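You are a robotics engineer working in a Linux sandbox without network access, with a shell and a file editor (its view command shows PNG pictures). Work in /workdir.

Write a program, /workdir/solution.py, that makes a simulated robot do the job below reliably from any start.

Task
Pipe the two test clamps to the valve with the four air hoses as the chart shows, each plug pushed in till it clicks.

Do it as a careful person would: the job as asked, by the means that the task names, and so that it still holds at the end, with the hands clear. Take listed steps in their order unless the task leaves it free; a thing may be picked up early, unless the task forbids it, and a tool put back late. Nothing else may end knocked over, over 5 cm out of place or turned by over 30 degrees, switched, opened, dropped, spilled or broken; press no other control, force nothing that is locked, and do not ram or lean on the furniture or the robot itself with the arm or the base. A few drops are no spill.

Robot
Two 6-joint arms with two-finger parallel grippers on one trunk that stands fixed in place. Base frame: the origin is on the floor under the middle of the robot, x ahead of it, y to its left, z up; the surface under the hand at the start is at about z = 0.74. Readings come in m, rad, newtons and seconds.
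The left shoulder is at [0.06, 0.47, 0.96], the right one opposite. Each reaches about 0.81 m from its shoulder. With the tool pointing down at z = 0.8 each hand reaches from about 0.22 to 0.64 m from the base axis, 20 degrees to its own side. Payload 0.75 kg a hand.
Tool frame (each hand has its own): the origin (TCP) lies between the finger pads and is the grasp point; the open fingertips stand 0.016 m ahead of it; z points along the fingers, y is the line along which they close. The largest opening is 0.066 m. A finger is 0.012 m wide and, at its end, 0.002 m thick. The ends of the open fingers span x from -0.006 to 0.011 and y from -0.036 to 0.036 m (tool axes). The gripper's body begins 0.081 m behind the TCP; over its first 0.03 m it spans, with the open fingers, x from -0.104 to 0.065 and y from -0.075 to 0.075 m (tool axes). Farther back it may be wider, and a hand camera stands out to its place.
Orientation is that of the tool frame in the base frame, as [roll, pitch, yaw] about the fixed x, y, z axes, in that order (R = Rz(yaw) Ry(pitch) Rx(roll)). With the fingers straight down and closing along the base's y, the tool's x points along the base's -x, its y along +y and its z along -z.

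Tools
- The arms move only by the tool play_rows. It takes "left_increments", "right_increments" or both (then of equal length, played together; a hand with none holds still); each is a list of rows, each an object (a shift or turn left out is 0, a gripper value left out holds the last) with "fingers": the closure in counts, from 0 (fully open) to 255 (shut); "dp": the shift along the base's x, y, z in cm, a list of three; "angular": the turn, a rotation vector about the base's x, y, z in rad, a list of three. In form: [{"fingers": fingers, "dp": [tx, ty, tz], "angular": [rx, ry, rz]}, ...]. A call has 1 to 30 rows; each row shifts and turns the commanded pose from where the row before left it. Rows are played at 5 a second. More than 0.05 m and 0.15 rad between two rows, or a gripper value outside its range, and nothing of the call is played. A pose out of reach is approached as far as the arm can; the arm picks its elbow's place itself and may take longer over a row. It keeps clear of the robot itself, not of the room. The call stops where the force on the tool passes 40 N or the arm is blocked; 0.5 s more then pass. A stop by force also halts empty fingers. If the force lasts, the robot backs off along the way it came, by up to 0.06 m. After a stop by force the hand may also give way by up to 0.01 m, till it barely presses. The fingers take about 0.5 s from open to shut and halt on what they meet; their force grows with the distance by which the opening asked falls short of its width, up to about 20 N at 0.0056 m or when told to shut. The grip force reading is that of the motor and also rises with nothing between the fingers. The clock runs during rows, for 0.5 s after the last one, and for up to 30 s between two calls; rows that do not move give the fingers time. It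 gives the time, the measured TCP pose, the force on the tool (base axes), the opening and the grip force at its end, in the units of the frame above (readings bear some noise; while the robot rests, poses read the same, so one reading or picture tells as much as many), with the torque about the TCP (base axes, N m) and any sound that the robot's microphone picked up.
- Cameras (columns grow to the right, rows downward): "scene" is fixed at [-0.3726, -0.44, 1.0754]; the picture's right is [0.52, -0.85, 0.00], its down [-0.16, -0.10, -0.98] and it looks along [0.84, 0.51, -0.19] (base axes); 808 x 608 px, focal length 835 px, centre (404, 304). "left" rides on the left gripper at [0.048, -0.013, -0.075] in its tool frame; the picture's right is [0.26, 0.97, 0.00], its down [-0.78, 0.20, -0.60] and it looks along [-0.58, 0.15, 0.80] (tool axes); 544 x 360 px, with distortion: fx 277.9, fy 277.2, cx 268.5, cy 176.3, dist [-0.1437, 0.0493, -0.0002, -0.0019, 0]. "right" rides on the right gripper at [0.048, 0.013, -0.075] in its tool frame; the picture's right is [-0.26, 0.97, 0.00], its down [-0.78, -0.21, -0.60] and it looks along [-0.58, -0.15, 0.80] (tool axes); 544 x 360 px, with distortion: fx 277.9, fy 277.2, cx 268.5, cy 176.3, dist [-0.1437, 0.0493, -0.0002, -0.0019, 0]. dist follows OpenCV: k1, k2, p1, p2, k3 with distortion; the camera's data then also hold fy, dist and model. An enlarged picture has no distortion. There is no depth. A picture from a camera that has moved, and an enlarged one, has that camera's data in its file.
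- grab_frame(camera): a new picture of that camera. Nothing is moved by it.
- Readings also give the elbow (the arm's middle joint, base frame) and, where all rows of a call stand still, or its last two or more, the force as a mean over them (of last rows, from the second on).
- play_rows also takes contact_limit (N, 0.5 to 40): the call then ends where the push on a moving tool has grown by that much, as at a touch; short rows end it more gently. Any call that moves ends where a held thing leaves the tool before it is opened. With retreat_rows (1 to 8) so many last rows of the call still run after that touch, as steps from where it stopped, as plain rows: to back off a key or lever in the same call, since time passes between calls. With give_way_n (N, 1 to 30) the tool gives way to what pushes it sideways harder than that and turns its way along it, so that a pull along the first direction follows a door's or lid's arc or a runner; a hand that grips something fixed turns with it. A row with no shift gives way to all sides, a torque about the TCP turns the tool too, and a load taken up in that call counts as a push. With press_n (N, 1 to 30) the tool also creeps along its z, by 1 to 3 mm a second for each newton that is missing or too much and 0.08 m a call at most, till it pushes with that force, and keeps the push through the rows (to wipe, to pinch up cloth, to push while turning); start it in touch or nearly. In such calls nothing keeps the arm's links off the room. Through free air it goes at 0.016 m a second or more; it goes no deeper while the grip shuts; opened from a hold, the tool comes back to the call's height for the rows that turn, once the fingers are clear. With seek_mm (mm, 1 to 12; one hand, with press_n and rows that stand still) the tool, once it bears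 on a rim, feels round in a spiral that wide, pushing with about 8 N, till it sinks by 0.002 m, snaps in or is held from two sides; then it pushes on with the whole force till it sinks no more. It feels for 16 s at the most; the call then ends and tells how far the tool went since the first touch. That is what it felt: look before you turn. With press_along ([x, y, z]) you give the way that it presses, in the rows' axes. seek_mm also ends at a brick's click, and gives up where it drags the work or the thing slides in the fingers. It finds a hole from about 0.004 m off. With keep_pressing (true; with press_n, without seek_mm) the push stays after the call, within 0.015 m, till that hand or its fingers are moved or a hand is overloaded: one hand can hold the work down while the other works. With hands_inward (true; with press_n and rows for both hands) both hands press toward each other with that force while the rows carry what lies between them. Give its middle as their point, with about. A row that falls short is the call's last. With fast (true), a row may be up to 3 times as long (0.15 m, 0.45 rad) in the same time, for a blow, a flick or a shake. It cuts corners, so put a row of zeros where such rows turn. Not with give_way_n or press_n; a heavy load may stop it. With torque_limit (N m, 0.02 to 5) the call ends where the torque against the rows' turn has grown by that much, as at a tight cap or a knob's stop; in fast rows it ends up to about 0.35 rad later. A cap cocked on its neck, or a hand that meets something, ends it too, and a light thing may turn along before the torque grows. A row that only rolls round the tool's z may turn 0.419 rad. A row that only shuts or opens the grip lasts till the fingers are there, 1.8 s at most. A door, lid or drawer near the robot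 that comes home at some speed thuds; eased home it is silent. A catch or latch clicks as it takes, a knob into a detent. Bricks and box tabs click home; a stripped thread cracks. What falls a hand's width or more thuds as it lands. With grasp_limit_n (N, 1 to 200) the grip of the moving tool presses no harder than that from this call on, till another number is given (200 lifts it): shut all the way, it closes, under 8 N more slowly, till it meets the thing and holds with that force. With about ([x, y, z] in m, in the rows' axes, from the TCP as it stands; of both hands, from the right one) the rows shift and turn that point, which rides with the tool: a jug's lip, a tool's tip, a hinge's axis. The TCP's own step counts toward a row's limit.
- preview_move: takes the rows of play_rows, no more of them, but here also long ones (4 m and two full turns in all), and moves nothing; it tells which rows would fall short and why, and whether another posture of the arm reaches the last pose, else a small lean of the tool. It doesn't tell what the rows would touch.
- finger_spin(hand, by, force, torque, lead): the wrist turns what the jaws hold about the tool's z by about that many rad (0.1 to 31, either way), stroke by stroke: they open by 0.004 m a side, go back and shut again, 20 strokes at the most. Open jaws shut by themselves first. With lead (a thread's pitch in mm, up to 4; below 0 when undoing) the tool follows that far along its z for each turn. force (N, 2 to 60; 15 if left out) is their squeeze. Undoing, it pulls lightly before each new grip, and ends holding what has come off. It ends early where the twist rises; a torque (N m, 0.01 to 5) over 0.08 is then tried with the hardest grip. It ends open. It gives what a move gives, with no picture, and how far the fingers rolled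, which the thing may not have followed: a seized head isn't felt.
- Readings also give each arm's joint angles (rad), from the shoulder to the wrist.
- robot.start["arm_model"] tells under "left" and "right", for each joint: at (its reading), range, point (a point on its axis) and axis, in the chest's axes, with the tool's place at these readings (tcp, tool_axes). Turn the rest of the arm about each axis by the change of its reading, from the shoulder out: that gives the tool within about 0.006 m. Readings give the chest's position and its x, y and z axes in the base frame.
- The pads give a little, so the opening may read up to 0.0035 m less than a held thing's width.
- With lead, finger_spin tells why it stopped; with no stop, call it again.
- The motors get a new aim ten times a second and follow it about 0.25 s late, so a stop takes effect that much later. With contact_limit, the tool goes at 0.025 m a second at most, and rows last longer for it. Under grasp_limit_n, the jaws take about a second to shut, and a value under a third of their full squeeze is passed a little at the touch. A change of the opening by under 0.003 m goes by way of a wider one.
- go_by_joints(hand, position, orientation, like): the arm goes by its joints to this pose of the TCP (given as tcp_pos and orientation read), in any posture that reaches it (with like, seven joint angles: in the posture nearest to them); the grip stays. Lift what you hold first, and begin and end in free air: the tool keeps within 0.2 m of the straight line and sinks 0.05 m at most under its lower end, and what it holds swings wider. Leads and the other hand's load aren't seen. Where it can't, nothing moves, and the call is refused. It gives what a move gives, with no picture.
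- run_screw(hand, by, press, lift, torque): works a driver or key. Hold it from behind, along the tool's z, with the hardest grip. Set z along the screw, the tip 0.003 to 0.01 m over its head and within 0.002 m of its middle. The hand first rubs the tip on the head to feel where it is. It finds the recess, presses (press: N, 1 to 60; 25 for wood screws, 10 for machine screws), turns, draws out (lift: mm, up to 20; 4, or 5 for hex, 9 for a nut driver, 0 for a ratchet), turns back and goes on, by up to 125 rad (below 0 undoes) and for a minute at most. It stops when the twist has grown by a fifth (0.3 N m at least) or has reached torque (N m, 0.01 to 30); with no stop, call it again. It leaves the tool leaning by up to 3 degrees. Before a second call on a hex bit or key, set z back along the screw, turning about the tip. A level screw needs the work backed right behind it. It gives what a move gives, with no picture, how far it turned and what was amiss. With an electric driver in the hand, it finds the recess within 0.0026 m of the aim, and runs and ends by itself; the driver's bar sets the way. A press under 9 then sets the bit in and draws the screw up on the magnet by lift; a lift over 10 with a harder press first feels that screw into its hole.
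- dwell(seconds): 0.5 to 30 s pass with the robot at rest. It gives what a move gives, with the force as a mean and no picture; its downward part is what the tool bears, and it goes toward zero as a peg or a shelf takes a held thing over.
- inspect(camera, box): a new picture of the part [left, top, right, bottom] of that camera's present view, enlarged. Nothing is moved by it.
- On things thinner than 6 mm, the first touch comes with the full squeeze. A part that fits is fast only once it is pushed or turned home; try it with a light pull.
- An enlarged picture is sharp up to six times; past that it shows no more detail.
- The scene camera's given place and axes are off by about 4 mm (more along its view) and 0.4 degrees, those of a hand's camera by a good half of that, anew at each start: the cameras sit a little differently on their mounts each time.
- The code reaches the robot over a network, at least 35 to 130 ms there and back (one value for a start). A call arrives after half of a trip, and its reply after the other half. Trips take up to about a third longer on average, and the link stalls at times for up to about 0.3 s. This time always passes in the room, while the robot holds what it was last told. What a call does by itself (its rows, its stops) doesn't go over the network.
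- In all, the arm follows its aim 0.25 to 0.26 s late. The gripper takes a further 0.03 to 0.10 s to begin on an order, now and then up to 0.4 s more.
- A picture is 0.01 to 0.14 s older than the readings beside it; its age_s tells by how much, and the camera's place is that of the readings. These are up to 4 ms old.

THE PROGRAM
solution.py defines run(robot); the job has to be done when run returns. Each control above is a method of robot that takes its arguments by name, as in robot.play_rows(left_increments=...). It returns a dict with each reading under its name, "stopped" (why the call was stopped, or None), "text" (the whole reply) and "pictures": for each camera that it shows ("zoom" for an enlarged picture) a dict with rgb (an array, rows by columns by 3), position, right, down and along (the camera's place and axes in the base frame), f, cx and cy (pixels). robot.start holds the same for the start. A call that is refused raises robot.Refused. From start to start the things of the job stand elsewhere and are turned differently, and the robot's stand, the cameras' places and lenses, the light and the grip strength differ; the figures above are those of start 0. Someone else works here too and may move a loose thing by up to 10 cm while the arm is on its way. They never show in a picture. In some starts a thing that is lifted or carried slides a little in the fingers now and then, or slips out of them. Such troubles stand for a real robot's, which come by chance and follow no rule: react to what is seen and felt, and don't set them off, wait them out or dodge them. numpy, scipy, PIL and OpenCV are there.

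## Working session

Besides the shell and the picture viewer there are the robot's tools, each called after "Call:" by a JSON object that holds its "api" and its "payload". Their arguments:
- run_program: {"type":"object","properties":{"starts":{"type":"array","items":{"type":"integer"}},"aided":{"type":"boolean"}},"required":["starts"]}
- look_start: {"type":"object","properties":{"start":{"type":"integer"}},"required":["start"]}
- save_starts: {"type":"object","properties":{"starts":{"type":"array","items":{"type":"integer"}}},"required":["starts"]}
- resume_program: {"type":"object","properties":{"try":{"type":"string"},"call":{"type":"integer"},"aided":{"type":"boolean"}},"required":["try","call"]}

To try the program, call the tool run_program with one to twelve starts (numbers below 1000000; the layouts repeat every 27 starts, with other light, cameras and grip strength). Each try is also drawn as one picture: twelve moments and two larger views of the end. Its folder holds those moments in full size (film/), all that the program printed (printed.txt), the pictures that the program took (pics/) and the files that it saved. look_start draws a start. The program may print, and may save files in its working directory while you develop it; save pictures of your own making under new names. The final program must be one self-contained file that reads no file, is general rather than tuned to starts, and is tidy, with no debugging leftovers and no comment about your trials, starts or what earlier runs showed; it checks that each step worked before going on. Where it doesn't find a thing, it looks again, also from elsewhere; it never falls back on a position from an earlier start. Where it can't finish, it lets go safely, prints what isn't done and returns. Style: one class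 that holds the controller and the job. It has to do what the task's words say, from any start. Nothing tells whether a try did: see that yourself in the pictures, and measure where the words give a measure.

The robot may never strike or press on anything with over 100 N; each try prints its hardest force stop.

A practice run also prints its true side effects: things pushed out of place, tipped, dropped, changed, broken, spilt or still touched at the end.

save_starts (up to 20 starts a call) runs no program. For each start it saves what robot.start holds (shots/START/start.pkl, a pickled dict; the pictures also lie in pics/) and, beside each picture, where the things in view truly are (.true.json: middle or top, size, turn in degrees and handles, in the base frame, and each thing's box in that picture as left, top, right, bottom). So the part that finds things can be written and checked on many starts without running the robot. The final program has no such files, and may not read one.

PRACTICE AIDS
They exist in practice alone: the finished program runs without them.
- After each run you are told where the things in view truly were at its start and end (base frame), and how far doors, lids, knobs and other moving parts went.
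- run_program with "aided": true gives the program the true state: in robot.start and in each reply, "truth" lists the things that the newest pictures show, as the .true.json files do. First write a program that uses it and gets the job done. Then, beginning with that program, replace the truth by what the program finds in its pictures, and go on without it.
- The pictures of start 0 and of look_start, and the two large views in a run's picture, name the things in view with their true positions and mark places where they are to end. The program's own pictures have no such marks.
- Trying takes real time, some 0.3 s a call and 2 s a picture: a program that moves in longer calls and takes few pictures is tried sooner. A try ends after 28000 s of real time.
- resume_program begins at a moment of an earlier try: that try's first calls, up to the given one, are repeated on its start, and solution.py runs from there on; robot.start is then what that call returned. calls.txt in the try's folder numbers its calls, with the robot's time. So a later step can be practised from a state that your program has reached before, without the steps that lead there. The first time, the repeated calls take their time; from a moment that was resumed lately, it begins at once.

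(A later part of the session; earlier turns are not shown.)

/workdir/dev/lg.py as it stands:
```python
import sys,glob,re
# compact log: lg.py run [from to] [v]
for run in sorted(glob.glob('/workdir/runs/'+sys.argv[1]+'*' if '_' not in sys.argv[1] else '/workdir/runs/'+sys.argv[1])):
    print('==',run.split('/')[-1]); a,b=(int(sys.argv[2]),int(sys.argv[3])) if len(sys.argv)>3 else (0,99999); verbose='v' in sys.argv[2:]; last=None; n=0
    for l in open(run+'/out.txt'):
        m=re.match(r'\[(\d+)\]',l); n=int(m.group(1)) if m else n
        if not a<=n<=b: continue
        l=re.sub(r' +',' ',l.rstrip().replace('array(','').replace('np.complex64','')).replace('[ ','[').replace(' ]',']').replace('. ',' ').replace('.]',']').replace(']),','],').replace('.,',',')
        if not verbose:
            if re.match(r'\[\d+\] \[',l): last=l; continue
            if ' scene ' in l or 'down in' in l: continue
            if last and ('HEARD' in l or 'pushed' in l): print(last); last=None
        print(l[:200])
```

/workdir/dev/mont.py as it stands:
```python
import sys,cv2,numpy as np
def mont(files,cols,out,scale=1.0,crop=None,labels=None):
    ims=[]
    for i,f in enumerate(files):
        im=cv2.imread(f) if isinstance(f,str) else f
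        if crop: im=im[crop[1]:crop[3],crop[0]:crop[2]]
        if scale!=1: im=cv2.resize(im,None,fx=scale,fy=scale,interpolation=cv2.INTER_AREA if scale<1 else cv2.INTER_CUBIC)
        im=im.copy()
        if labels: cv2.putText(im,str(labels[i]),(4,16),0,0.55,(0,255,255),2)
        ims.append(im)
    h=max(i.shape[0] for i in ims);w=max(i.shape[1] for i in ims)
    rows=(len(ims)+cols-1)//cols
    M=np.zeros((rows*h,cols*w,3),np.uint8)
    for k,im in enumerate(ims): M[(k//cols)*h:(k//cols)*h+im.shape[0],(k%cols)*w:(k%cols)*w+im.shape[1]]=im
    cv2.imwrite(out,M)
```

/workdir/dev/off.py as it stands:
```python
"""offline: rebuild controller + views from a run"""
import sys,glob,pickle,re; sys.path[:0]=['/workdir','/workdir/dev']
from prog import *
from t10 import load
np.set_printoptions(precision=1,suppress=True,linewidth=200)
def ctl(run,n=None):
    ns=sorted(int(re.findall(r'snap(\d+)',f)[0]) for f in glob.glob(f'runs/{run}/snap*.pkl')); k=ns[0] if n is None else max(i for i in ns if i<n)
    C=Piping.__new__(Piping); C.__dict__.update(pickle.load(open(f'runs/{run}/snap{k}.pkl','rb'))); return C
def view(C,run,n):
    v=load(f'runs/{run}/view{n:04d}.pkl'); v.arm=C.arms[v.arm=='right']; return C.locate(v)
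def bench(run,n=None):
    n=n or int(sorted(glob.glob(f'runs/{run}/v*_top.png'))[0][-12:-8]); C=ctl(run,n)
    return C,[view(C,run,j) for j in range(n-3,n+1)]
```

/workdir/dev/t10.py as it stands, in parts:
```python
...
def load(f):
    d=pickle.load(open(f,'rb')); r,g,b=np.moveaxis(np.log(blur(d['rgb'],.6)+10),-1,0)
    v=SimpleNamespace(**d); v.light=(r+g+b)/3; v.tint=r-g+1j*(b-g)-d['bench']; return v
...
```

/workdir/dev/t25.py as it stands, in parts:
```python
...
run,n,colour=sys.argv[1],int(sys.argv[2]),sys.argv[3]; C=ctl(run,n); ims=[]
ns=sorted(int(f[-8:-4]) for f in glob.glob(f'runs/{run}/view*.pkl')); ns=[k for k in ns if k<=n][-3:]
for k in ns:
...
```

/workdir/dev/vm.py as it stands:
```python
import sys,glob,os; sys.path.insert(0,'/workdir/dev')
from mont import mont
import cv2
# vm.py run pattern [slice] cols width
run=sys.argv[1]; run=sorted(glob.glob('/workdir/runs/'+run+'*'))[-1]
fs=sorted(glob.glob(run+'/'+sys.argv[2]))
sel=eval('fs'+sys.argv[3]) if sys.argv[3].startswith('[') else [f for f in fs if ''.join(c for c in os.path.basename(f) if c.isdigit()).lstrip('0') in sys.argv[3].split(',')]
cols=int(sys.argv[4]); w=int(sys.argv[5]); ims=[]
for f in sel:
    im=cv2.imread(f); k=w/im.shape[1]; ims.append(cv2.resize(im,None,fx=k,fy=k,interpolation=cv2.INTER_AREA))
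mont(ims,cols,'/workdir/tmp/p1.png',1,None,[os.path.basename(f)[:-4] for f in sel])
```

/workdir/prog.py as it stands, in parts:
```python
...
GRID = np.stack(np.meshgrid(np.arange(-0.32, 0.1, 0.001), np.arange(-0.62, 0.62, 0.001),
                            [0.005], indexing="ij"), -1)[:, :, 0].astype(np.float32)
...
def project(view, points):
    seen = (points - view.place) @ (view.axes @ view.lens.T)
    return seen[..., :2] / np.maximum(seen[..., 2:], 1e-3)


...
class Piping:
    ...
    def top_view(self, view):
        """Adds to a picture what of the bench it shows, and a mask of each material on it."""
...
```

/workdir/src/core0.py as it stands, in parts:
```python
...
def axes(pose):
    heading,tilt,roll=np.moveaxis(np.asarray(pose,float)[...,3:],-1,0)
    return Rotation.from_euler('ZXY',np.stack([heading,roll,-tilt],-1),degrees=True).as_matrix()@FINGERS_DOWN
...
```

Call:
{"api": "run_program", "payload": {"starts": [90,103,105,106,107,108,101,86,92,93,99,104], "aided": true}}

```text
start 90: the program ran to its end; ended at 764 s after 610 calls; force stops 0; side effects: none; picture: runs/061_start90/film.png
truly, at the start (base frame, m): blue air hose middle [0.48, 0.019, 0.746]; blue hose plug middle [0.486, 0.257, 0.747], turned 1.0 degrees; blue hose plug middle [0.483, -0.219, 0.747], turned 178.0 degrees; black air hose middle [0.37, 0.085, 0.743]; black hose plug middle [0.335, 0.32, 0.747], turned 10.0 degrees; black hose plug middle [0.417, -0.149, 0.747], turned -170.0 degrees; green air hose middle [0.458, 0.093, 0.743]; green hose plug middle [0.431, 0.329, 0.747], turned 5.0 degrees; green hose plug middle [0.516, -0.137, 0.747], turned -164.0 degrees; red air hose middle [0.348, 0.012, 0.743]; red hose plug middle [0.329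, 0.249, 0.747], turned 6.0 degrees; red hose plug middle [0.377, -0.225, 0.747], turned -174.0 degrees
truly, at the end (base frame, m): blue air hose middle [0.4, 0.227, 0.761]; blue hose plug middle [0.521, 0.135, 0.78], turned -90.0 degrees; blue hose plug middle [0.521, 0.315, 0.78], turned -91.0 degrees; black air hose middle [0.4, 0.17, 0.762]; black hose plug middle [0.521, 0.085, 0.78], turned -90.0 degrees; black hose plug middle [0.521, 0.255, 0.78], turned -90.0 degrees; green air hose middle [0.406, -0.08, 0.765]; green hose plug middle [0.521, -0.195, 0.78], turned -90.0 degrees; green hose plug middle [0.521, 0.034, 0.78], turned -89.0 degrees; red air hose middle [0.398, -0.073, 0.76]; red hose plug middle [0.521, -0.135, 0.78], turned -89.0 degrees; red hose plug middle [0.521, -0.015, 0.78], turned -90.0 degrees
All eight plugs have clicked in.
fitted 8

start 103: the program ran to its end; ended at 762 s after 581 calls; force stops 0; side effects: none; picture: runs/061_start103/film.png
truly, at the start (base frame, m): blue air hose middle [0.385, 0.158, 0.743]; blue hose plug middle [0.415, 0.394, 0.747], turned -6.0 degrees; blue hose plug middle [0.365, -0.079, 0.747], turned 174.0 degrees; black air hose middle [0.301, -0.026, 0.743]; black hose plug middle [0.305, 0.212, 0.747], turned 1.0 degrees; black hose plug middle [0.309, -0.264, 0.747], turned -180.0 degrees; green air hose middle [0.231, 0.088, 0.743]; green hose plug middle [0.227, 0.325, 0.747], turned -2.0 degrees; green hose plug middle [0.253, -0.149, 0.747], turned 179.0 degrees; red air hose middle [0.208, -0.065, 0.745]; red hose plug middle [0.261, 0.163, 0.748], turned -21.0 degrees; red hose plug middle [0.231, -0.296, 0.747], turned -164.0 degrees
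truly, at the end (base frame, m): blue air hose middle [0.302, 0.222, 0.761]; blue hose plug middle [0.421, 0.315, 0.78], turned -90.0 degrees; blue hose plug middle [0.421, 0.135, 0.78], turned -90.0 degrees; black air hose middle [0.3, 0.17, 0.76]; black hose plug middle [0.421, 0.085, 0.78], turned -90.0 degrees; black hose plug middle [0.421, 0.255, 0.78], turned -90.0 degrees; green air hose middle [0.305, -0.08, 0.767]; green hose plug middle [0.421, -0.195, 0.78], turned -90.0 degrees; green hose plug middle [0.421, 0.035, 0.78], turned -90.0 degrees; red air hose middle [0.298, -0.068, 0.76]; red hose plug middle [0.421, -0.135, 0.78], turned -89.0 degrees; red hose plug middle [0.421, -0.014, 0.78], turned -92.0 degrees
All eight plugs have clicked in.
fitted 8

start 105: the program ran to its end; ended at 992 s after 766 calls; force stops 0; side effects: none; picture: runs/061_start105/film.png
truly, at the start (base frame, m): blue air hose middle [0.497, 0.027, 0.743]; blue hose plug middle [0.482, 0.264, 0.747], turned 5.0 degrees; blue hose plug middle [0.522, -0.21, 0.747], turned -175.0 degrees; black air hose middle [0.4, -0.009, 0.743]; black hose plug middle [0.399, 0.228, 0.747], turned -5.0 degrees; black hose plug middle [0.435, -0.244, 0.747], turned -172.0 degrees; green air hose middle [0.457, 0.085, 0.743]; green hose plug middle [0.444, 0.322, 0.747], turned 5.0 degrees; green hose plug middle [0.497, -0.149, 0.747], turned -168.0 degrees; red air hose middle [0.347, 0.02, 0.743]; red hose plug middle [0.354, 0.258, 0.747], turned 0.0 degrees; red hose plug middle [0.352, -0.218, 0.747], turned 180.0 degrees
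truly, at the end (base frame, m): blue air hose middle [0.401, 0.224, 0.76]; blue hose plug middle [0.521, 0.135, 0.78], turned -90.0 degrees; blue hose plug middle [0.521, 0.315, 0.78], turned -90.0 degrees; black air hose middle [0.399, 0.168, 0.762]; black hose plug middle [0.521, 0.085, 0.78], turned -90.0 degrees; black hose plug middle [0.521, 0.255, 0.779], turned -90.0 degrees; green air hose middle [0.406, -0.08, 0.759]; green hose plug middle [0.521, -0.195, 0.78], turned -90.0 degrees; green hose plug middle [0.52, 0.035, 0.78], turned -89.0 degrees; red air hose middle [0.396, -0.069, 0.764]; red hose plug middle [0.52, -0.015, 0.78], turned -90.0 degrees; red hose plug middle [0.521, -0.135, 0.78], turned -89.0 degrees
Setback: the right fingers do not hold what they should.
Setback: the right fingers do not hold what they should.
Setback: the right fingers do not hold what they should.
All eight plugs have clicked in.
fitted 8

start 106: the program ran to its end; ended at 853 s after 663 calls; force stops 0; side effects: none; picture: runs/061_start106/film.png
truly, at the start (base frame, m): blue air hose middle [0.33, 0.041, 0.752]; blue hose plug middle [0.246, 0.26, 0.747], turned -153.0 degrees; blue hose plug middle [0.361, -0.193, 0.748], turned 3.0 degrees; black air hose middle [0.299, -0.137, 0.743]; black hose plug middle [0.327, 0.099, 0.747], turned -5.0 degrees; black hose plug middle [0.282, -0.375, 0.747], turned 175.0 degrees; green air hose middle [0.378, 0.075, 0.743]; green hose plug middle [0.347, 0.311, 0.747], turned 8.0 degrees; green hose plug middle [0.421, -0.159, 0.747], turned -172.0 degrees; red air hose middle [0.205, -0.015, 0.743]; red hose plug middle [0.207, 0.224, 0.747], turned 1.0 degrees; red hose plug middle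 [0.214, -0.252, 0.747], turned -179.0 degrees
truly, at the end (base frame, m): blue air hose middle [0.302, 0.125, 0.764]; blue hose plug middle [0.421, 0.035, 0.78], turned -80.0 degrees; blue hose plug middle [0.421, 0.215, 0.78], turned -93.0 degrees; black air hose middle [0.301, 0.074, 0.759]; black hose plug middle [0.421, -0.015, 0.78], turned -90.0 degrees; black hose plug middle [0.421, 0.155, 0.78], turned -91.0 degrees; green air hose middle [0.306, -0.18, 0.765]; green hose plug middle [0.421, -0.295, 0.78], turned -89.0 degrees; green hose plug middle [0.421, -0.065, 0.78], turned -90.0 degrees; red air hose middle [0.297, -0.173, 0.76]; red hose plug middle [0.42, -0.115, 0.78], turned -90.0 degrees; red hose plug middle [0.421, -0.235, 0.78], turned -90.0 degrees
Setback: no hold on the green hose where it was seen.
All eight plugs have clicked in.
fitted 8

start 107: the program ran to its end; ended at 685 s after 481 calls; force stops 0; side effects: rig blue a on the floor; rig blue b on the floor; rig green a on the floor; rig green b on the floor; picture: runs/061_start107/film.png
truly, at the start (base frame, m): blue air hose middle [0.417, 0.08, 0.749]; blue hose plug middle [0.454, 0.315, 0.747], turned -7.0 degrees; blue hose plug middle [0.362, -0.148, 0.749], turned 151.0 degrees; black air hose middle [0.428, -0.096, 0.747]; black hose plug middle [0.316, 0.108, 0.748], turned 46.0 degrees; black hose plug middle [0.466, -0.326, 0.747], turned 175.0 degrees; green air hose middle [0.408, -0.005, 0.748]; green hose plug middle [0.404, 0.232, 0.747], turned -176.0 degrees; green hose plug middle [0.419, -0.242, 0.747], turned 11.0 degrees; red air hose middle [0.29, -0.03, 0.743]; red hose plug middle [0.294, 0.208, 0.747], turned 1.0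 degrees; red hose plug middle [0.298, -0.268, 0.747], turned -180.0 degrees
truly, at the end (base frame, m): blue air hose middle [0.495, 0.714, 0.157]; blue hose plug middle [0.5, 0.596, 0.024], turned 78.0 degrees; blue hose plug middle [0.501, 0.829, 0.055], turned 92.0 degrees; black air hose middle [0.35, 0.07, 0.759]; black hose plug middle [0.471, -0.015, 0.78], turned -90.0 degrees; black hose plug middle [0.471, 0.155, 0.78], turned -90.0 degrees; green air hose middle [0.427, 0.724, 0.153]; green hose plug middle [0.438, 0.625, 0.033], turned 77.0 degrees; green hose plug middle [0.413, 0.819, 0.029], turned 117.0 degrees; red air hose middle [0.347, -0.17, 0.763]; red hose plug middle [0.471, -0.115, 0.78], turned -90.0 degrees; red hose plug middle [0.471, -0.235, 0.78], turned -90.0 degrees
Setback: the right arm fell short.
Setback: the right fingers do not hold what they should.
Setback: no loose hose is in sight.
Setback: no loose hose is in sight.
Setback: no loose hose is in sight.
Traceback (most recent call last):
  File "/workdir/dev/tracer.py", line 147, in main
    script(C) if script else C.work()
                             ~~~~~~^^
  File "/workdir/prog.py", line 1191, in work
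    self.pipe()
    ~~~~~~~~~^^
  File "/workdir/prog.py", line 1185, in pipe
    self.recover()
    ~~~~~~~~~~~~^^
  File "/workdir/dev/tracer.py", line 126, in recover
    if s._setbacks>=CAP: raise SystemError('cap')
                         ^^^^^^^^^^^^^^^^^^^^^^^^
SystemError: cap

start 108: the program ran to its end; ended at 740 s after 564 calls; force stops 0; side effects: none; picture: runs/061_start108/film.png
truly, at the start (base frame, m): blue air hose middle [0.446, 0.097, 0.746]; blue hose plug middle [0.424, 0.334, 0.747], turned 7.0 degrees; blue hose plug middle [0.475, -0.14, 0.747], turned -176.0 degrees; black air hose middle [0.389, -0.012, 0.743]; black hose plug middle [0.372, 0.224, 0.747], turned -2.0 degrees; black hose plug middle [0.449, -0.241, 0.747], turned -166.0 degrees; green air hose middle [0.428, 0.107, 0.745]; green hose plug middle [0.441, 0.345, 0.747], turned 5.0 degrees; green hose plug middle [0.393, -0.129, 0.748], turned 166.0 degrees; red air hose middle [0.3, -0.13, 0.743]; red hose plug middle [0.281, 0.108, 0.747], turned 6.0 degrees; red hose plug middle [0.329, -0.366, 0.747], turned -174.0 degrees
truly, at the end (base frame, m): blue air hose middle [0.353, 0.163, 0.762]; blue hose plug middle [0.471, 0.085, 0.78], turned -89.0 degrees; blue hose plug middle [0.471, 0.265, 0.78], turned -89.0 degrees; black air hose middle [0.35, 0.12, 0.76]; black hose plug middle [0.471, 0.035, 0.78], turned -90.0 degrees; black hose plug middle [0.471, 0.205, 0.78], turned -91.0 degrees; green air hose middle [0.355, -0.129, 0.766]; green hose plug middle [0.471, -0.245, 0.779], turned -89.0 degrees; green hose plug middle [0.471, -0.015, 0.78], turned -89.0 degrees; red air hose middle [0.348, -0.126, 0.76]; red hose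 plug middle [0.471, -0.185, 0.78], turned -89.0 degrees; red hose plug middle [0.471, -0.065, 0.78], turned -90.0 degrees
Setback: the left fingers do not hold what they should.
All eight plugs have clicked in.
fitted 8

start 101: the program ran to its end; ended at 731 s after 604 calls; force stops 0; side effects: none; picture: runs/061_start101/film.png
truly, at the start (base frame, m): blue air hose middle [0.468, 0.04, 0.743]; blue hose plug middle [0.474, 0.278, 0.747], turned 0.0 degrees; blue hose plug middle [0.473, -0.198, 0.747], turned 180.0 degrees; black air hose middle [0.51, -0.128, 0.743]; black hose plug middle [0.508, 0.11, 0.747], turned 2.0 degrees; black hose plug middle [0.525, -0.366, 0.747], turned -178.0 degrees; green air hose middle [0.383, 0.128, 0.743]; green hose plug middle [0.424, 0.363, 0.747], turned -8.0 degrees; green hose plug middle [0.354, -0.108, 0.747], turned 172.0 degrees; red air hose middle [0.376, -0.121, 0.743]; red hose plug middle [0.393, 0.116, 0.747], turned -3.0 degrees; red hose plug middle [0.369, -0.359, 0.747], turned 177.0 degrees
truly, at the end (base frame, m): blue air hose middle [0.4, 0.177, 0.764]; blue hose plug middle [0.521, 0.085, 0.78], turned -90.0 degrees; blue hose plug middle [0.521, 0.265, 0.78], turned -90.0 degrees; black air hose middle [0.4, 0.118, 0.76]; black hose plug middle [0.521, 0.035, 0.78], turned -89.0 degrees; black hose plug middle [0.521, 0.205, 0.78], turned -91.0 degrees; green air hose middle [0.407, -0.129, 0.759]; green hose plug middle [0.521, -0.245, 0.78], turned -90.0 degrees; green hose plug middle [0.521, -0.015, 0.78], turned -90.0 degrees; red air hose middle [0.398, -0.123, 0.761]; red hose plug middle [0.521, -0.185, 0.78], turned -90.0 degrees; red hose plug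 middle [0.521, -0.065, 0.78], turned -90.0 degrees
Setback: no hold on the black hose where it was seen.
All eight plugs have clicked in.
fitted 8

start 86: the program ran to its end; ended at 673 s after 545 calls; force stops 0; side effects: none; picture: runs/061_start86/film.png
truly, at the start (base frame, m): blue air hose middle [0.345, 0.034, 0.746]; blue hose plug middle [0.261, 0.256, 0.747], turned 31.0 degrees; blue hose plug middle [0.389, -0.199, 0.747], turned -179.0 degrees; black air hose middle [0.307, 0.026, 0.746]; black hose plug middle [0.371, 0.253, 0.747], turned -4.0 degrees; black hose plug middle [0.193, -0.182, 0.748], turned 140.0 degrees; green air hose middle [0.302, -0.056, 0.745]; green hose plug middle [0.23, 0.17, 0.747], turned 26.0 degrees; green hose plug middle [0.363, -0.287, 0.747], turned -169.0 degrees; red air hose middle [0.276, -0.033, 0.743]; red hose plug middle [0.328, 0.199, 0.747], turned -13.0 degrees; red hose plug middle [0.243, -0.269, 0.747], turned 171.0 degrees
truly, at the end (base frame, m): blue air hose middle [0.3, 0.126, 0.767]; blue hose plug middle [0.421, 0.035, 0.78], turned 90.0 degrees; blue hose plug middle [0.421, 0.215, 0.78], turned 90.0 degrees; black air hose middle [0.3, 0.071, 0.759]; black hose plug middle [0.421, -0.015, 0.78], turned -90.0 degrees; black hose plug middle [0.421, 0.155, 0.779], turned -91.0 degrees; green air hose middle [0.306, -0.179, 0.76]; green hose plug middle [0.421, -0.295, 0.78], turned -90.0 degrees; green hose plug middle [0.421, -0.065, 0.78], turned -90.0 degrees; red air hose middle [0.297, -0.173, 0.761]; red hose plug middle [0.421, -0.115, 0.78], turned -90.0 degrees; red hose plug middle [0.421, -0.235, 0.78], turned -90.0 degrees
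All eight plugs have clicked in.
fitted 8

start 92: the program ran to its end; ended at 677 s after 548 calls; force stops 0; side effects: none; picture: runs/061_start92/film.png
truly, at the start (base frame, m): blue air hose middle [0.46, -0.012, 0.743]; blue hose plug middle [0.477, 0.226, 0.747], turned -3.0 degrees; blue hose plug middle [0.454, -0.25, 0.747], turned 177.0 degrees; black air hose middle [0.503, -0.11, 0.743]; black hose plug middle [0.5, 0.128, 0.747], turned 2.0 degrees; black hose plug middle [0.517, -0.348, 0.747], turned -178.0 degrees; green air hose middle [0.356, -0.011, 0.743]; green hose plug middle [0.325, 0.225, 0.747], turned 9.0 degrees; green hose plug middle [0.398, -0.245, 0.747], turned -171.0 degrees; red air hose middle [0.317, -0.178, 0.743]; red hose plug middle [0.283, 0.057, 0.747], turned 18.0 degrees; red hose plug middle [0.329, -0.416, 0.747], turned -180.0 degrees
truly, at the end (base frame, m): blue air hose middle [0.4, 0.124, 0.763]; blue hose plug middle [0.521, 0.035, 0.78], turned -90.0 degrees; blue hose plug middle [0.521, 0.215, 0.78], turned -90.0 degrees; black air hose middle [0.4, 0.07, 0.76]; black hose plug middle [0.52, -0.015, 0.78], turned -90.0 degrees; black hose plug middle [0.521, 0.155, 0.78], turned -91.0 degrees; green air hose middle [0.407, -0.179, 0.759]; green hose plug middle [0.521, -0.295, 0.78], turned -90.0 degrees; green hose plug middle [0.521, -0.065, 0.78], turned -90.0 degrees; red air hose middle [0.398, -0.173, 0.761]; red hose plug middle [0.521, -0.235, 0.78], turned -90.0 degrees; red hose plug middle [0.521, -0.115, 0.78], turned -90.0 degrees
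All eight plugs have clicked in.
fitted 8

start 93: the program ran to its end; ended at 702 s after 576 calls; force stops 0; side effects: rig red b is still touched; picture: runs/061_start93/film.png
truly, at the start (base frame, m): blue air hose middle [0.386, -0.027, 0.745]; blue hose plug middle [0.391, 0.211, 0.747], turned 4.0 degrees; blue hose plug middle [0.359, -0.264, 0.747], turned 168.0 degrees; black air hose middle [0.39, -0.146, 0.746]; black hose plug middle [0.353, 0.084, 0.748], turned 25.0 degrees; black hose plug middle [0.359, -0.379, 0.748], turned 163.0 degrees; green air hose middle [0.397, 0.012, 0.747]; green hose plug middle [0.347, 0.24, 0.747], turned -160.0 degrees; green hose plug middle [0.381, -0.222, 0.748], turned -10.0 degrees; red air hose middle [0.23, 0.048, 0.743]; red hose plug middle [0.225, -0.19, 0.747], turned 177.0 degrees
truly, at the end (base frame, m): blue air hose middle [0.3, 0.224, 0.764]; blue hose plug middle [0.421, 0.315, 0.78], turned -91.0 degrees; blue hose plug middle [0.421, 0.135, 0.78], turned -90.0 degrees; black air hose middle [0.3, 0.17, 0.759]; black hose plug middle [0.421, 0.085, 0.78], turned -89.0 degrees; black hose plug middle [0.421, 0.255, 0.78], turned -90.0 degrees; green air hose middle [0.306, -0.081, 0.767]; green hose plug middle [0.421, -0.195, 0.78], turned 90.0 degrees; green hose plug middle [0.421, 0.035, 0.78], turned 91.0 degrees; red hose plug middle [0.18, -0.331, 0.766], turned -134.0 degrees
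Setback: no loose hose is in sight.
Setback: no loose hose is in sight.
Setback: no loose hose is in sight.
Setback: no loose hose is in sight.
Setback: no loose hose is in sight.
Traceback (most recent call last):
  File "/workdir/dev/tracer.py", line 147, in main
    script(C) if script else C.work()
                             ~~~~~~^^
  File "/workdir/prog.py", line 1191, in work
    self.pipe()
    ~~~~~~~~~^^
  File "/workdir/prog.py", line 1185, in pipe
    self.recover()
    ~~~~~~~~~~~~^^
  File "/workdir/dev/tracer.py", line 126, in recover
    if s._setbacks>=CAP: raise SystemError('cap')
                         ^^^^^^^^^^^^^^^^^^^^^^^^
SystemError: cap

start 99: the program ran to its end; ended at 741 s after 607 calls; force stops 0; side effects: none; picture: runs/061_start99/film.png
truly, at the start (base frame, m): blue air hose middle [0.418, 0.108, 0.743]; blue hose plug middle [0.415, 0.346, 0.747], turned 2.0 degrees; blue hose plug middle [0.432, -0.13, 0.747], turned -178.0 degrees; black air hose middle [0.457, -0.072, 0.743]; black hose plug middle [0.449, 0.166, 0.747], turned 6.0 degrees; black hose plug middle [0.47, -0.31, 0.747], turned -179.0 degrees; green air hose middle [0.338, 0.197, 0.748]; green hose plug middle [0.342, 0.435, 0.748], turned 168.0 degrees; green hose plug middle [0.38, -0.033, 0.748], turned 41.0 degrees; red air hose middle [0.354, -0.01, 0.746]; red hose plug middle [0.289, 0.218, 0.748], turned 22.0 degrees; red hose plug middle [0.395, -0.244, 0.748], turned -179.0 degrees
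truly, at the end (base frame, m): blue air hose middle [0.351, 0.224, 0.762]; blue hose plug middle [0.471, 0.135, 0.78], turned -90.0 degrees; blue hose plug middle [0.471, 0.315, 0.78], turned -90.0 degrees; black air hose middle [0.35, 0.171, 0.759]; black hose plug middle [0.471, 0.085, 0.779], turned -90.0 degrees; black hose plug middle [0.471, 0.255, 0.78], turned -91.0 degrees; green air hose middle [0.357, -0.08, 0.759]; green hose plug middle [0.471, -0.195, 0.78], turned -90.0 degrees; green hose plug middle [0.471, 0.035, 0.779], turned -90.0 degrees; red air hose middle [0.348, -0.074, 0.761]; red hose plug middle [0.471, -0.135, 0.78], turned -89.0 degrees; red hose plug middle [0.471, -0.015, 0.78], turned -90.0 degrees
All eight plugs have clicked in.
fitted 8

start 104: the program ran to its end; ended at 770 s after 602 calls; force stops 0; side effects: none; picture: runs/061_start104/film.png
truly, at the start (base frame, m): blue air hose middle [0.393, 0.071, 0.743]; blue hose plug middle [0.387, 0.309, 0.747], turned 3.0 degrees; blue hose plug middle [0.41, -0.167, 0.747], turned -177.0 degrees; black air hose middle [0.351, -0.06, 0.743]; black hose plug middle [0.368, 0.178, 0.747], turned -3.0 degrees; black hose plug middle [0.346, -0.298, 0.747], turned 177.0 degrees; green air hose middle [0.305, 0.093, 0.743]; green hose plug middle [0.29, 0.33, 0.747], turned 5.0 degrees; green hose plug middle [0.332, -0.144, 0.747], turned -175.0 degrees; red air hose middle [0.265, 0.024, 0.743]; red hose plug middle [0.256, 0.262, 0.747], turned 3.0 degrees; red hose plug middle [0.283, -0.214, 0.747], turned -177.0 degrees
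truly, at the end (base frame, m): blue air hose middle [0.35, 0.173, 0.763]; blue hose plug middle [0.471, 0.085, 0.78], turned -90.0 degrees; blue hose plug middle [0.471, 0.265, 0.78], turned -89.0 degrees; black air hose middle [0.35, 0.12, 0.759]; black hose plug middle [0.471, 0.035, 0.78], turned -90.0 degrees; black hose plug middle [0.471, 0.205, 0.78], turned -91.0 degrees; green air hose middle [0.356, -0.131, 0.768]; green hose plug middle [0.471, -0.015, 0.78], turned -89.0 degrees; green hose plug middle [0.471, -0.245, 0.78], turned -90.0 degrees; red air hose middle [0.348, -0.124, 0.76]; red hose plug middle [0.471, -0.185, 0.78], turned -88.0 degrees; red hose plug middle [0.471, -0.065, 0.78], turned -90.0 degrees
All eight plugs have clicked in.
fitted 8
```

```bash
cd /workdir; python3 dev/sm.py 061; python3 dev/vm.py 061_start93 'v*top.png' '[0:8]' 2 700
```

```text
061_start86 38:~blue 72:B1 (14,-2) 138:SILLOPEN (12,0) 188:A1 (16,-3) 253:SILLSHUT (16,0) 306:A2 (14,-2) 372:BELTOPEN (14,-4) 424:B2 (15,0) 494:BELTSHUT (14,-5) END fitted 8 t 672.4 real 1215
061_start90 38:~red 71:~black 103:A1 (15,-1) 170:SILLSHUT (16,0) 224:~green 256:B2 (13,6) 319:BELTSHUT (15,4) 374:B1 (14,-3) 439:SILLOPEN (15,-1) 492:A2 (13,3) 555:BELTOPEN (16,-4) END fitted 8 t 763.2 real 1314
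061_start92 38:A2 (13,4) 102:BELTOPEN (16,-1) 159:B2 (13,2) 223:BELTSHUT (13,-2) 277:~black 309:B1 (11,5) 372:SILLOPEN (14,1) 426:A1 (15,1) 491:SILLSHUT (16,1) END fitted 8 t 676.2 real 1199
061_start93 38:~red 68:~blue 100:B1 (14,-2) 164:SILLOPEN (16,-6) 217:~green 250:~blue 283:~green 317:A2 (14,4) 381:BELTOPEN (16,-4) 437:A1 (16,-1) 499:SILLSHUT (15,5) !oose hose is in sight') !oose hose is in sight') !oose hose is in sight') !oose hose is in sight') !oose hose is in sight') if s._setbacks>=CAP: raise SystemError('cap') SystemError: cap
061_start99 38:~black 70:~red 102:A2 (11,0) 170:BELTOPEN (15,2) 222:B2 (14,10) 289:BELTSHUT (15,0) 344:~black 377:B1 (14,-1) 441:SILLOPEN (16,-4) 492:A1 (15,-4) 556:SILLSHUT (15,-3) END fitted 8 t 740.8 real 1352
061_start101 38:~black ? ? ? !old on the black hose where it was seen') 57:~black 89:~black 121:B1 (15,-3) 185:SILLOPEN (14,-2) 237:A1 (15,4) 302:SILLSHUT (16,-2) 355:A2 (13,-4) 418:BELTOPEN (16,0) 476:B2 (14,2) 546:BELTSHUT (15,0) END fitted 8 t 731.5 real 1374
061_start103 38:~green 72:B2 (12,-5) 136:BELTSHUT (15,1) 190:A2 (13,1) 254:BELTOPEN (15,-1) 309:B1 (14,-2) 375:SILLOPEN (15,-4) 426:A1 HANGS HANGS HANGS (16,-5) 527:SILLSHUT (16,3) END fitted 8 t 761.7 real 1468
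061_start104 38:~red 71:B2 (15,0) 137:BELTSHUT FAIL(3,-2) (14,-2) 207:~green HANGS 252:B1 (14,0) 314:SILLOPEN (14,-2) 365:A1 (15,-3) 429:SILLSHUT (16,-4) 481:A2 (16,-1) 549:BELTOPEN (15,0) END fitted 8 t 769.9 real 1428
061_start105 39:~red HANGS 85:A1 (14,-2) 151:SILLSHUT (16,-5) 207:B1 FAIL(14,-3) BEHIND (16,-1) 286:SILLOPEN (13,-1) 338:A2 ? (14,8) 410:BELTOPEN (16,0) 466:B2 HANGS HANGS HANGS HANGS (16,3) 567:~red 597:~red !right fingers do not hold what they should') 625:~red !right fingers do not hold what they should') 653:~red !right fingers do not hold what they should') 681:~red 712:BELTSHUT (15,-2) END fitted 8 t 991.6 real 1786
061_start106 38:~red HANGS 82:~black 115:~green ? ? ? !old on the green hose where it was seen') 135:~green 167:B1 (16,-4) 231:SILLOPEN (13,-2) 281:B2 (13,-1) 345:BELTSHUT (15,0) 395:A2 (14,-2) 457:BELTOPEN (14,-4) 508:~blue 543:A1 (17,1) 608:SILLSHUT (15,-1) END fitted 8 t 853.0 real 1612
061_start107 38:~red HANGS 83:~black 117:B2 HANGS HANGS HANGS HANGS (15,-4) 215:~red !right arm fell short') 240:~red !right fingers do not hold what they should') 265:~red 295:BELTSHUT (16,-1) 351:B1 <thud, thud, thud> (12,3) 417:SILLOPEN (14,-2) !oose hose is in sight') !oose hose is in sight') !oose hose is in sight') if s._setbacks>=CAP: raise SystemError('cap') SystemError: cap
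061_start108 38:B2 (16,-3) 100:BELTSHUT (15,-1) 152:B1 (14,4) 216:SILLOPEN ? (14,0) 268:~green !left fingers do not hold what they should') 291:A1 (16,-5) 358:SILLSHUT (16,-5) 412:~green 447:A2 (17,1) 509:BELTOPEN (16,-2) END fitted 8 t 740.1 real 1282
```

View /workdir/tmp/p1.png

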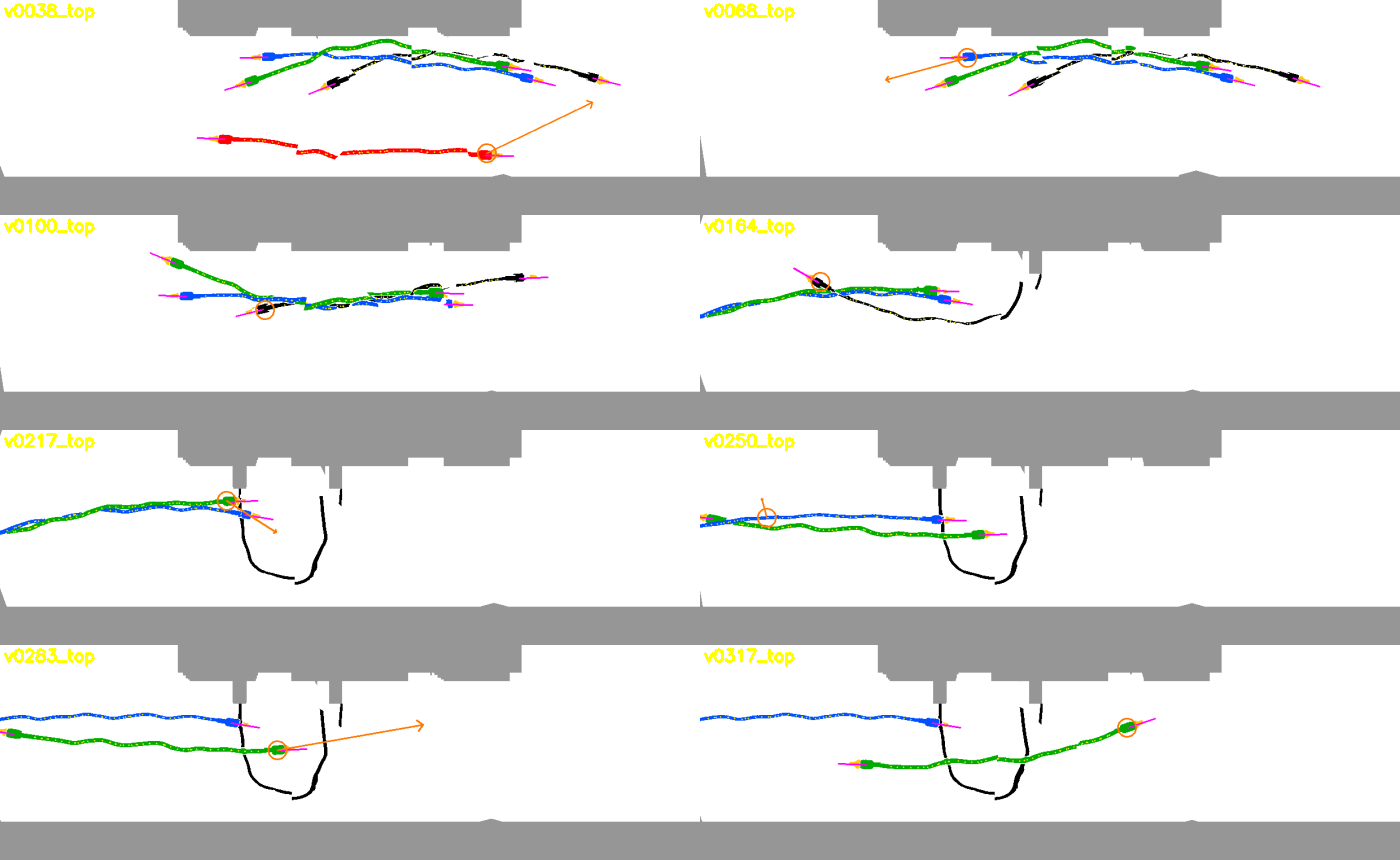

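```bash
cd /workdir; python3 dev/lg.py 061_start93 30 70 | cut -c1-260; ls runs/061_start93 | head -50 | tr '\n' ' '; python3 - <<'E'
import sys; sys.path[:0]=['dev','.']
from off import *
from mont import mont
ims=[]
for n in (58,59,60,61,62,63):
    try:
        d=pickle.load(open(f'runs/061_start93/view{n:04d}.pkl','rb')); im=np.ascontiguousarray(d['rgb'][...,::-1]); cv2.putText(im,str(n),(5,25),0,.8,(0,255,255),2); ims.append(im)
    except Exception as e: pass
for n in (67,68):
    d=pickle.load(open(f'runs/061_start93/view{n:04d}.pkl','rb')); im=np.ascontiguousarray(d['rgb'][...,::-1]); cv2.putText(im,str(n),(5,25),0,.8,(0,255,255),2); ims.append(im)
mont(ims,2,'tmp/p1.png',1)
E
```

```text
== 061_start93
[34] eyes [[1.9, 2 , -2.6], [-1.1, -0 , 4.3])]
[34] rig [432.2 56.8 740.1] -0.1 edge -0.2525 [[-0.5, 0.4, -0.8, 2 , 0.4, -2.5], [0.8, -0.2, -0.1, -1.2, -0.1, -2.5])] [(0.06-0.21j), (0.09-0.22j)]
[34] ROUND t 62 fitted 0
[38] under black {'blue'}
[38] under blue {'green'}
[38] under green {'black'}
[38] ATTEMPT shift ['red']
[38] end [-214 -240 7.5]
[38] tow plan right r 0.0075 [-210.3 -242.1 19 -92 0 -18] open 25 cost 1.44 -> [-120 -430 23 -90 0 0] 0.5
[38] take right 0.0075 [-210.3 -242.1 19 -92 0 -18] cost 1.44
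[42] close [-203.3 -246.3 19.1 -92.7 0 -18] open 25 cost 1.44
[52] taken err [0.8 -0.1 1.7 -0.1 -0.1 -0.1] gap 13.9 grip 22.0
[58] tail fine
[58] let go right [-122.5 -434.2 22.2 -90.1 0.2 -0.1] gap 13.9
[61] ROUND t 92 fitted 0
[68] under black {'green', 'blue'}
[68] under blue {'green'}
[68] under green {'black'}
[68] ATTEMPT shift ['blue']
[68] end [-40 145 7.5]
[68] tow plan left r 0.0075 [-41.9 146.9 17.9 92 0 -10] open 25 cost 0.44 -> [-80 290 21.9 90 0 0] 1.6
[68] take left 0.0075 [-41.9 146.9 17.9 92 0 -10] cost 0.44
calls.txt film film.png out.txt pics printed.txt snap157.pkl snap211.pkl snap243.pkl snap276.pkl snap309.pkl snap34.pkl snap374.pkl snap431.pkl snap492.pkl snap546.pkl snap552.pkl snap558.pkl snap564.pkl snap570.pkl snap61.pkl snap93.pkl solution.py v0003_fit.jpg v0020_fit.jpg v0038_top.png v0042_fit.jpg v0042_near.jpg v0058_look.jpg v0068_top.png v0072_fit.jpg v0072_near.jpg v0090_look.jpg v0100_top.png v0104_fit.jpg v0104_near.jpg v0123_scene.jpg v0128_look.jpg v0133_fit.jpg v0136_fit.jpg v0164_top.png v0168_fit.jpg v0168_near.jpg v0186_fit.jpg v0189_fit.jpg v0217_top.png v0221_fit.jpg v0221_near.jpg v0240_look.jpg v0250_top.png 
```

View /workdir/tmp/p1.png

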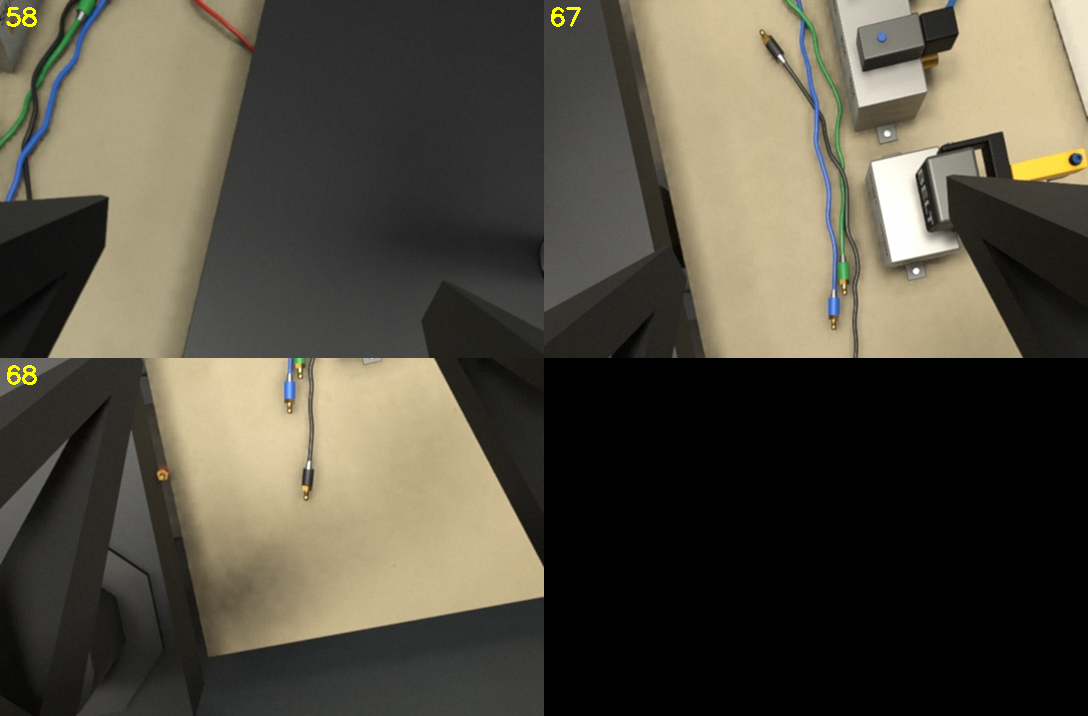

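```bash
cd /workdir; cat dev/t25.py; cat > dev/t26.py <<'E'
from off import *
from mont import mont
ims=[]
for a in sys.argv[1:]:
    run,n,colour=a.split(':'); n=int(n); C=ctl(run,n)
    ns=[k for k in sorted(int(f[-8:-4]) for f in glob.glob(f'runs/{run}/view*.pkl')) if k<=n][-2:]
    for k in ns:
        v=view(C,run,k); im=np.ascontiguousarray(v.rgb[...,::-1]); C.top_view(v)
        for dx,c in((0,(0,255,255)),(.03,(255,0,255))):
            P=np.array([[C.edge+dx,y,0] for y in np.linspace(-.6,.6,61)]); p=project(v,P); ok=((P-v.place)@v.axes[:,2])>.05
            for q in p[ok]:
                if abs(q).max()<2000: cv2.circle(im,tuple(np.rint(q).astype(int).tolist()),1,c,-1)
        m=v.masks[colour]&(GRID[...,0]<C.edge+.03)
        for q in project(v,GRID[m][::9]): cv2.circle(im,tuple(np.rint(q).astype(int).tolist()),1,(0,255,0),-1)
        print(a,k,v.place*1000,C.origin*1000,m.sum(),(GRID[m].mean(0)*1000 if m.any() else ''))
        cv2.putText(im,f'{run[-3:]} {k}',(5,25),0,.8,(0,255,255),2); ims.append(im)
mont(ims,4 if len(ims)>4 else 2,'tmp/p1.png',.72 if len(ims)>4 else 1)
E
grep -n "HANGS\|tail fine" runs/061_start103/out.txt runs/061_start105/out.txt runs/061_start107/out.txt | tr '\n' ' '
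```

```text
from off import *
from mont import mont
run,n,colour=sys.argv[1],int(sys.argv[2]),sys.argv[3]; C=ctl(run,n); ims=[]
ns=sorted(int(f[-8:-4]) for f in glob.glob(f'runs/{run}/view*.pkl')); ns=[k for k in ns if k<=n][-3:]
for k in ns:
    v=C.top_view(view(C,run,k)); m=v.masks[colour]; e=m&(GRID[...,0]<C.edge+.03); print(k,e.sum(),C.edge,GRID[e].mean(0)*1000 if e.any() else '')
    im=np.ascontiguousarray(pickle.load(open(f'runs/{run}/view{k:04d}.pkl','rb'))['rgb'][...,::-1])
    for p in project(v,GRID[m][::7]): cv2.circle(im,(int(p[0]),int(p[1])),1,(255,0,255),-1)
    ims.append(cv2.resize(im,(544,360)))
mont(ims,3,'tmp/p1.png',.85)
runs/061_start103/out.txt:19:[61]   tail fine runs/061_start103/out.txt:35:[98]   tail fine runs/061_start103/out.txt:105:[218]   tail fine runs/061_start103/out.txt:174:[337]   tail fine runs/061_start103/out.txt:237:[455]   HANGS runs/061_start103/out.txt:240:[466]   HANGS runs/061_start103/out.txt:243:[477]   HANGS runs/061_start103/out.txt:246:[488]   tail fine runs/061_start105/out.txt:18:[62]   HANGS runs/061_start105/out.txt:20:[74]   tail fine runs/061_start105/out.txt:34:[114]   tail fine runs/061_start105/out.txt:103:[235]   tail fine runs/061_start105/out.txt:182:[369]   tail fine runs/061_start105/out.txt:250:[495]   HANGS runs/061_start105/out.txt:252:[506]   HANGS runs/061_start105/out.txt:254:[517]   HANGS runs/061_start105/out.txt:256:[528]   HANGS runs/061_start107/out.txt:21:[60]   HANGS runs/061_start107/out.txt:23:[72]   tail fine runs/061_start107/out.txt:41:[106]   tail fine runs/061_start107/out.txt:58:[145]   HANGS runs/061_start107/out.txt:60:[156]   HANGS runs/061_start107/out.txt:62:[167]   HANGS runs/061_start107/out.txt:64:[178]   HANGS runs/061_start107/out.txt:193:[379]   tail fine 
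```

```bash
cd /workdir; python3 dev/t26.py 061_start93:58:red 061_start103:455:blue 061_start105:495:red 061_start105:528:red 061_start107:145:red 061_start107:178:red
```

```text
061_start93:58:red 56 [-256.9  221.1  536. ] [432.2  56.8 740.1] 0 
061_start93:58:red 58 [-258.1  230.3  531.6] [432.2  56.8 740.1] 0 
061_start103:455:blue 453 [-260.7 -220.6  533.1] [434.9  57.9 740.3] 0 
061_start103:455:blue 455 [-259.7 -237.5  538.1] [434.9  57.9 740.3] 361 [-223.9  220.2    5. ]
061_start105:495:red 493 [-261.7  220.9  541.6] [526.3  66.2 740.1] 0 
061_start105:495:red 495 [-259.1  229.4  539.1] [526.3  66.2 740.1] 268 [-239.5  -90.7    5. ]
061_start105:528:red 526 [-255.  216.  534.] [526.3  66.2 740.1] 0 
061_start105:528:red 528 [-260.6  231.2  538.3] [526.3  66.2 740.1] 255 [-239.4  -94.3    5. ]
061_start107:145:red 143 [-257.1  218.8  543.3] [489.8 -41.8 739.7] 0 
061_start107:145:red 145 [-258.3  231.4  537.6] [489.8 -41.8 739.7] 255 [-235.2  -94.5    5. ]
061_start107:178:red 176 [-257.1  214.7  535.8] [489.8 -41.8 739.7] 0 
061_start107:178:red 178 [-259.6  232.8  539.8] [489.8 -41.8 739.7] 254 [-235.6  -80.4    5. ]
```

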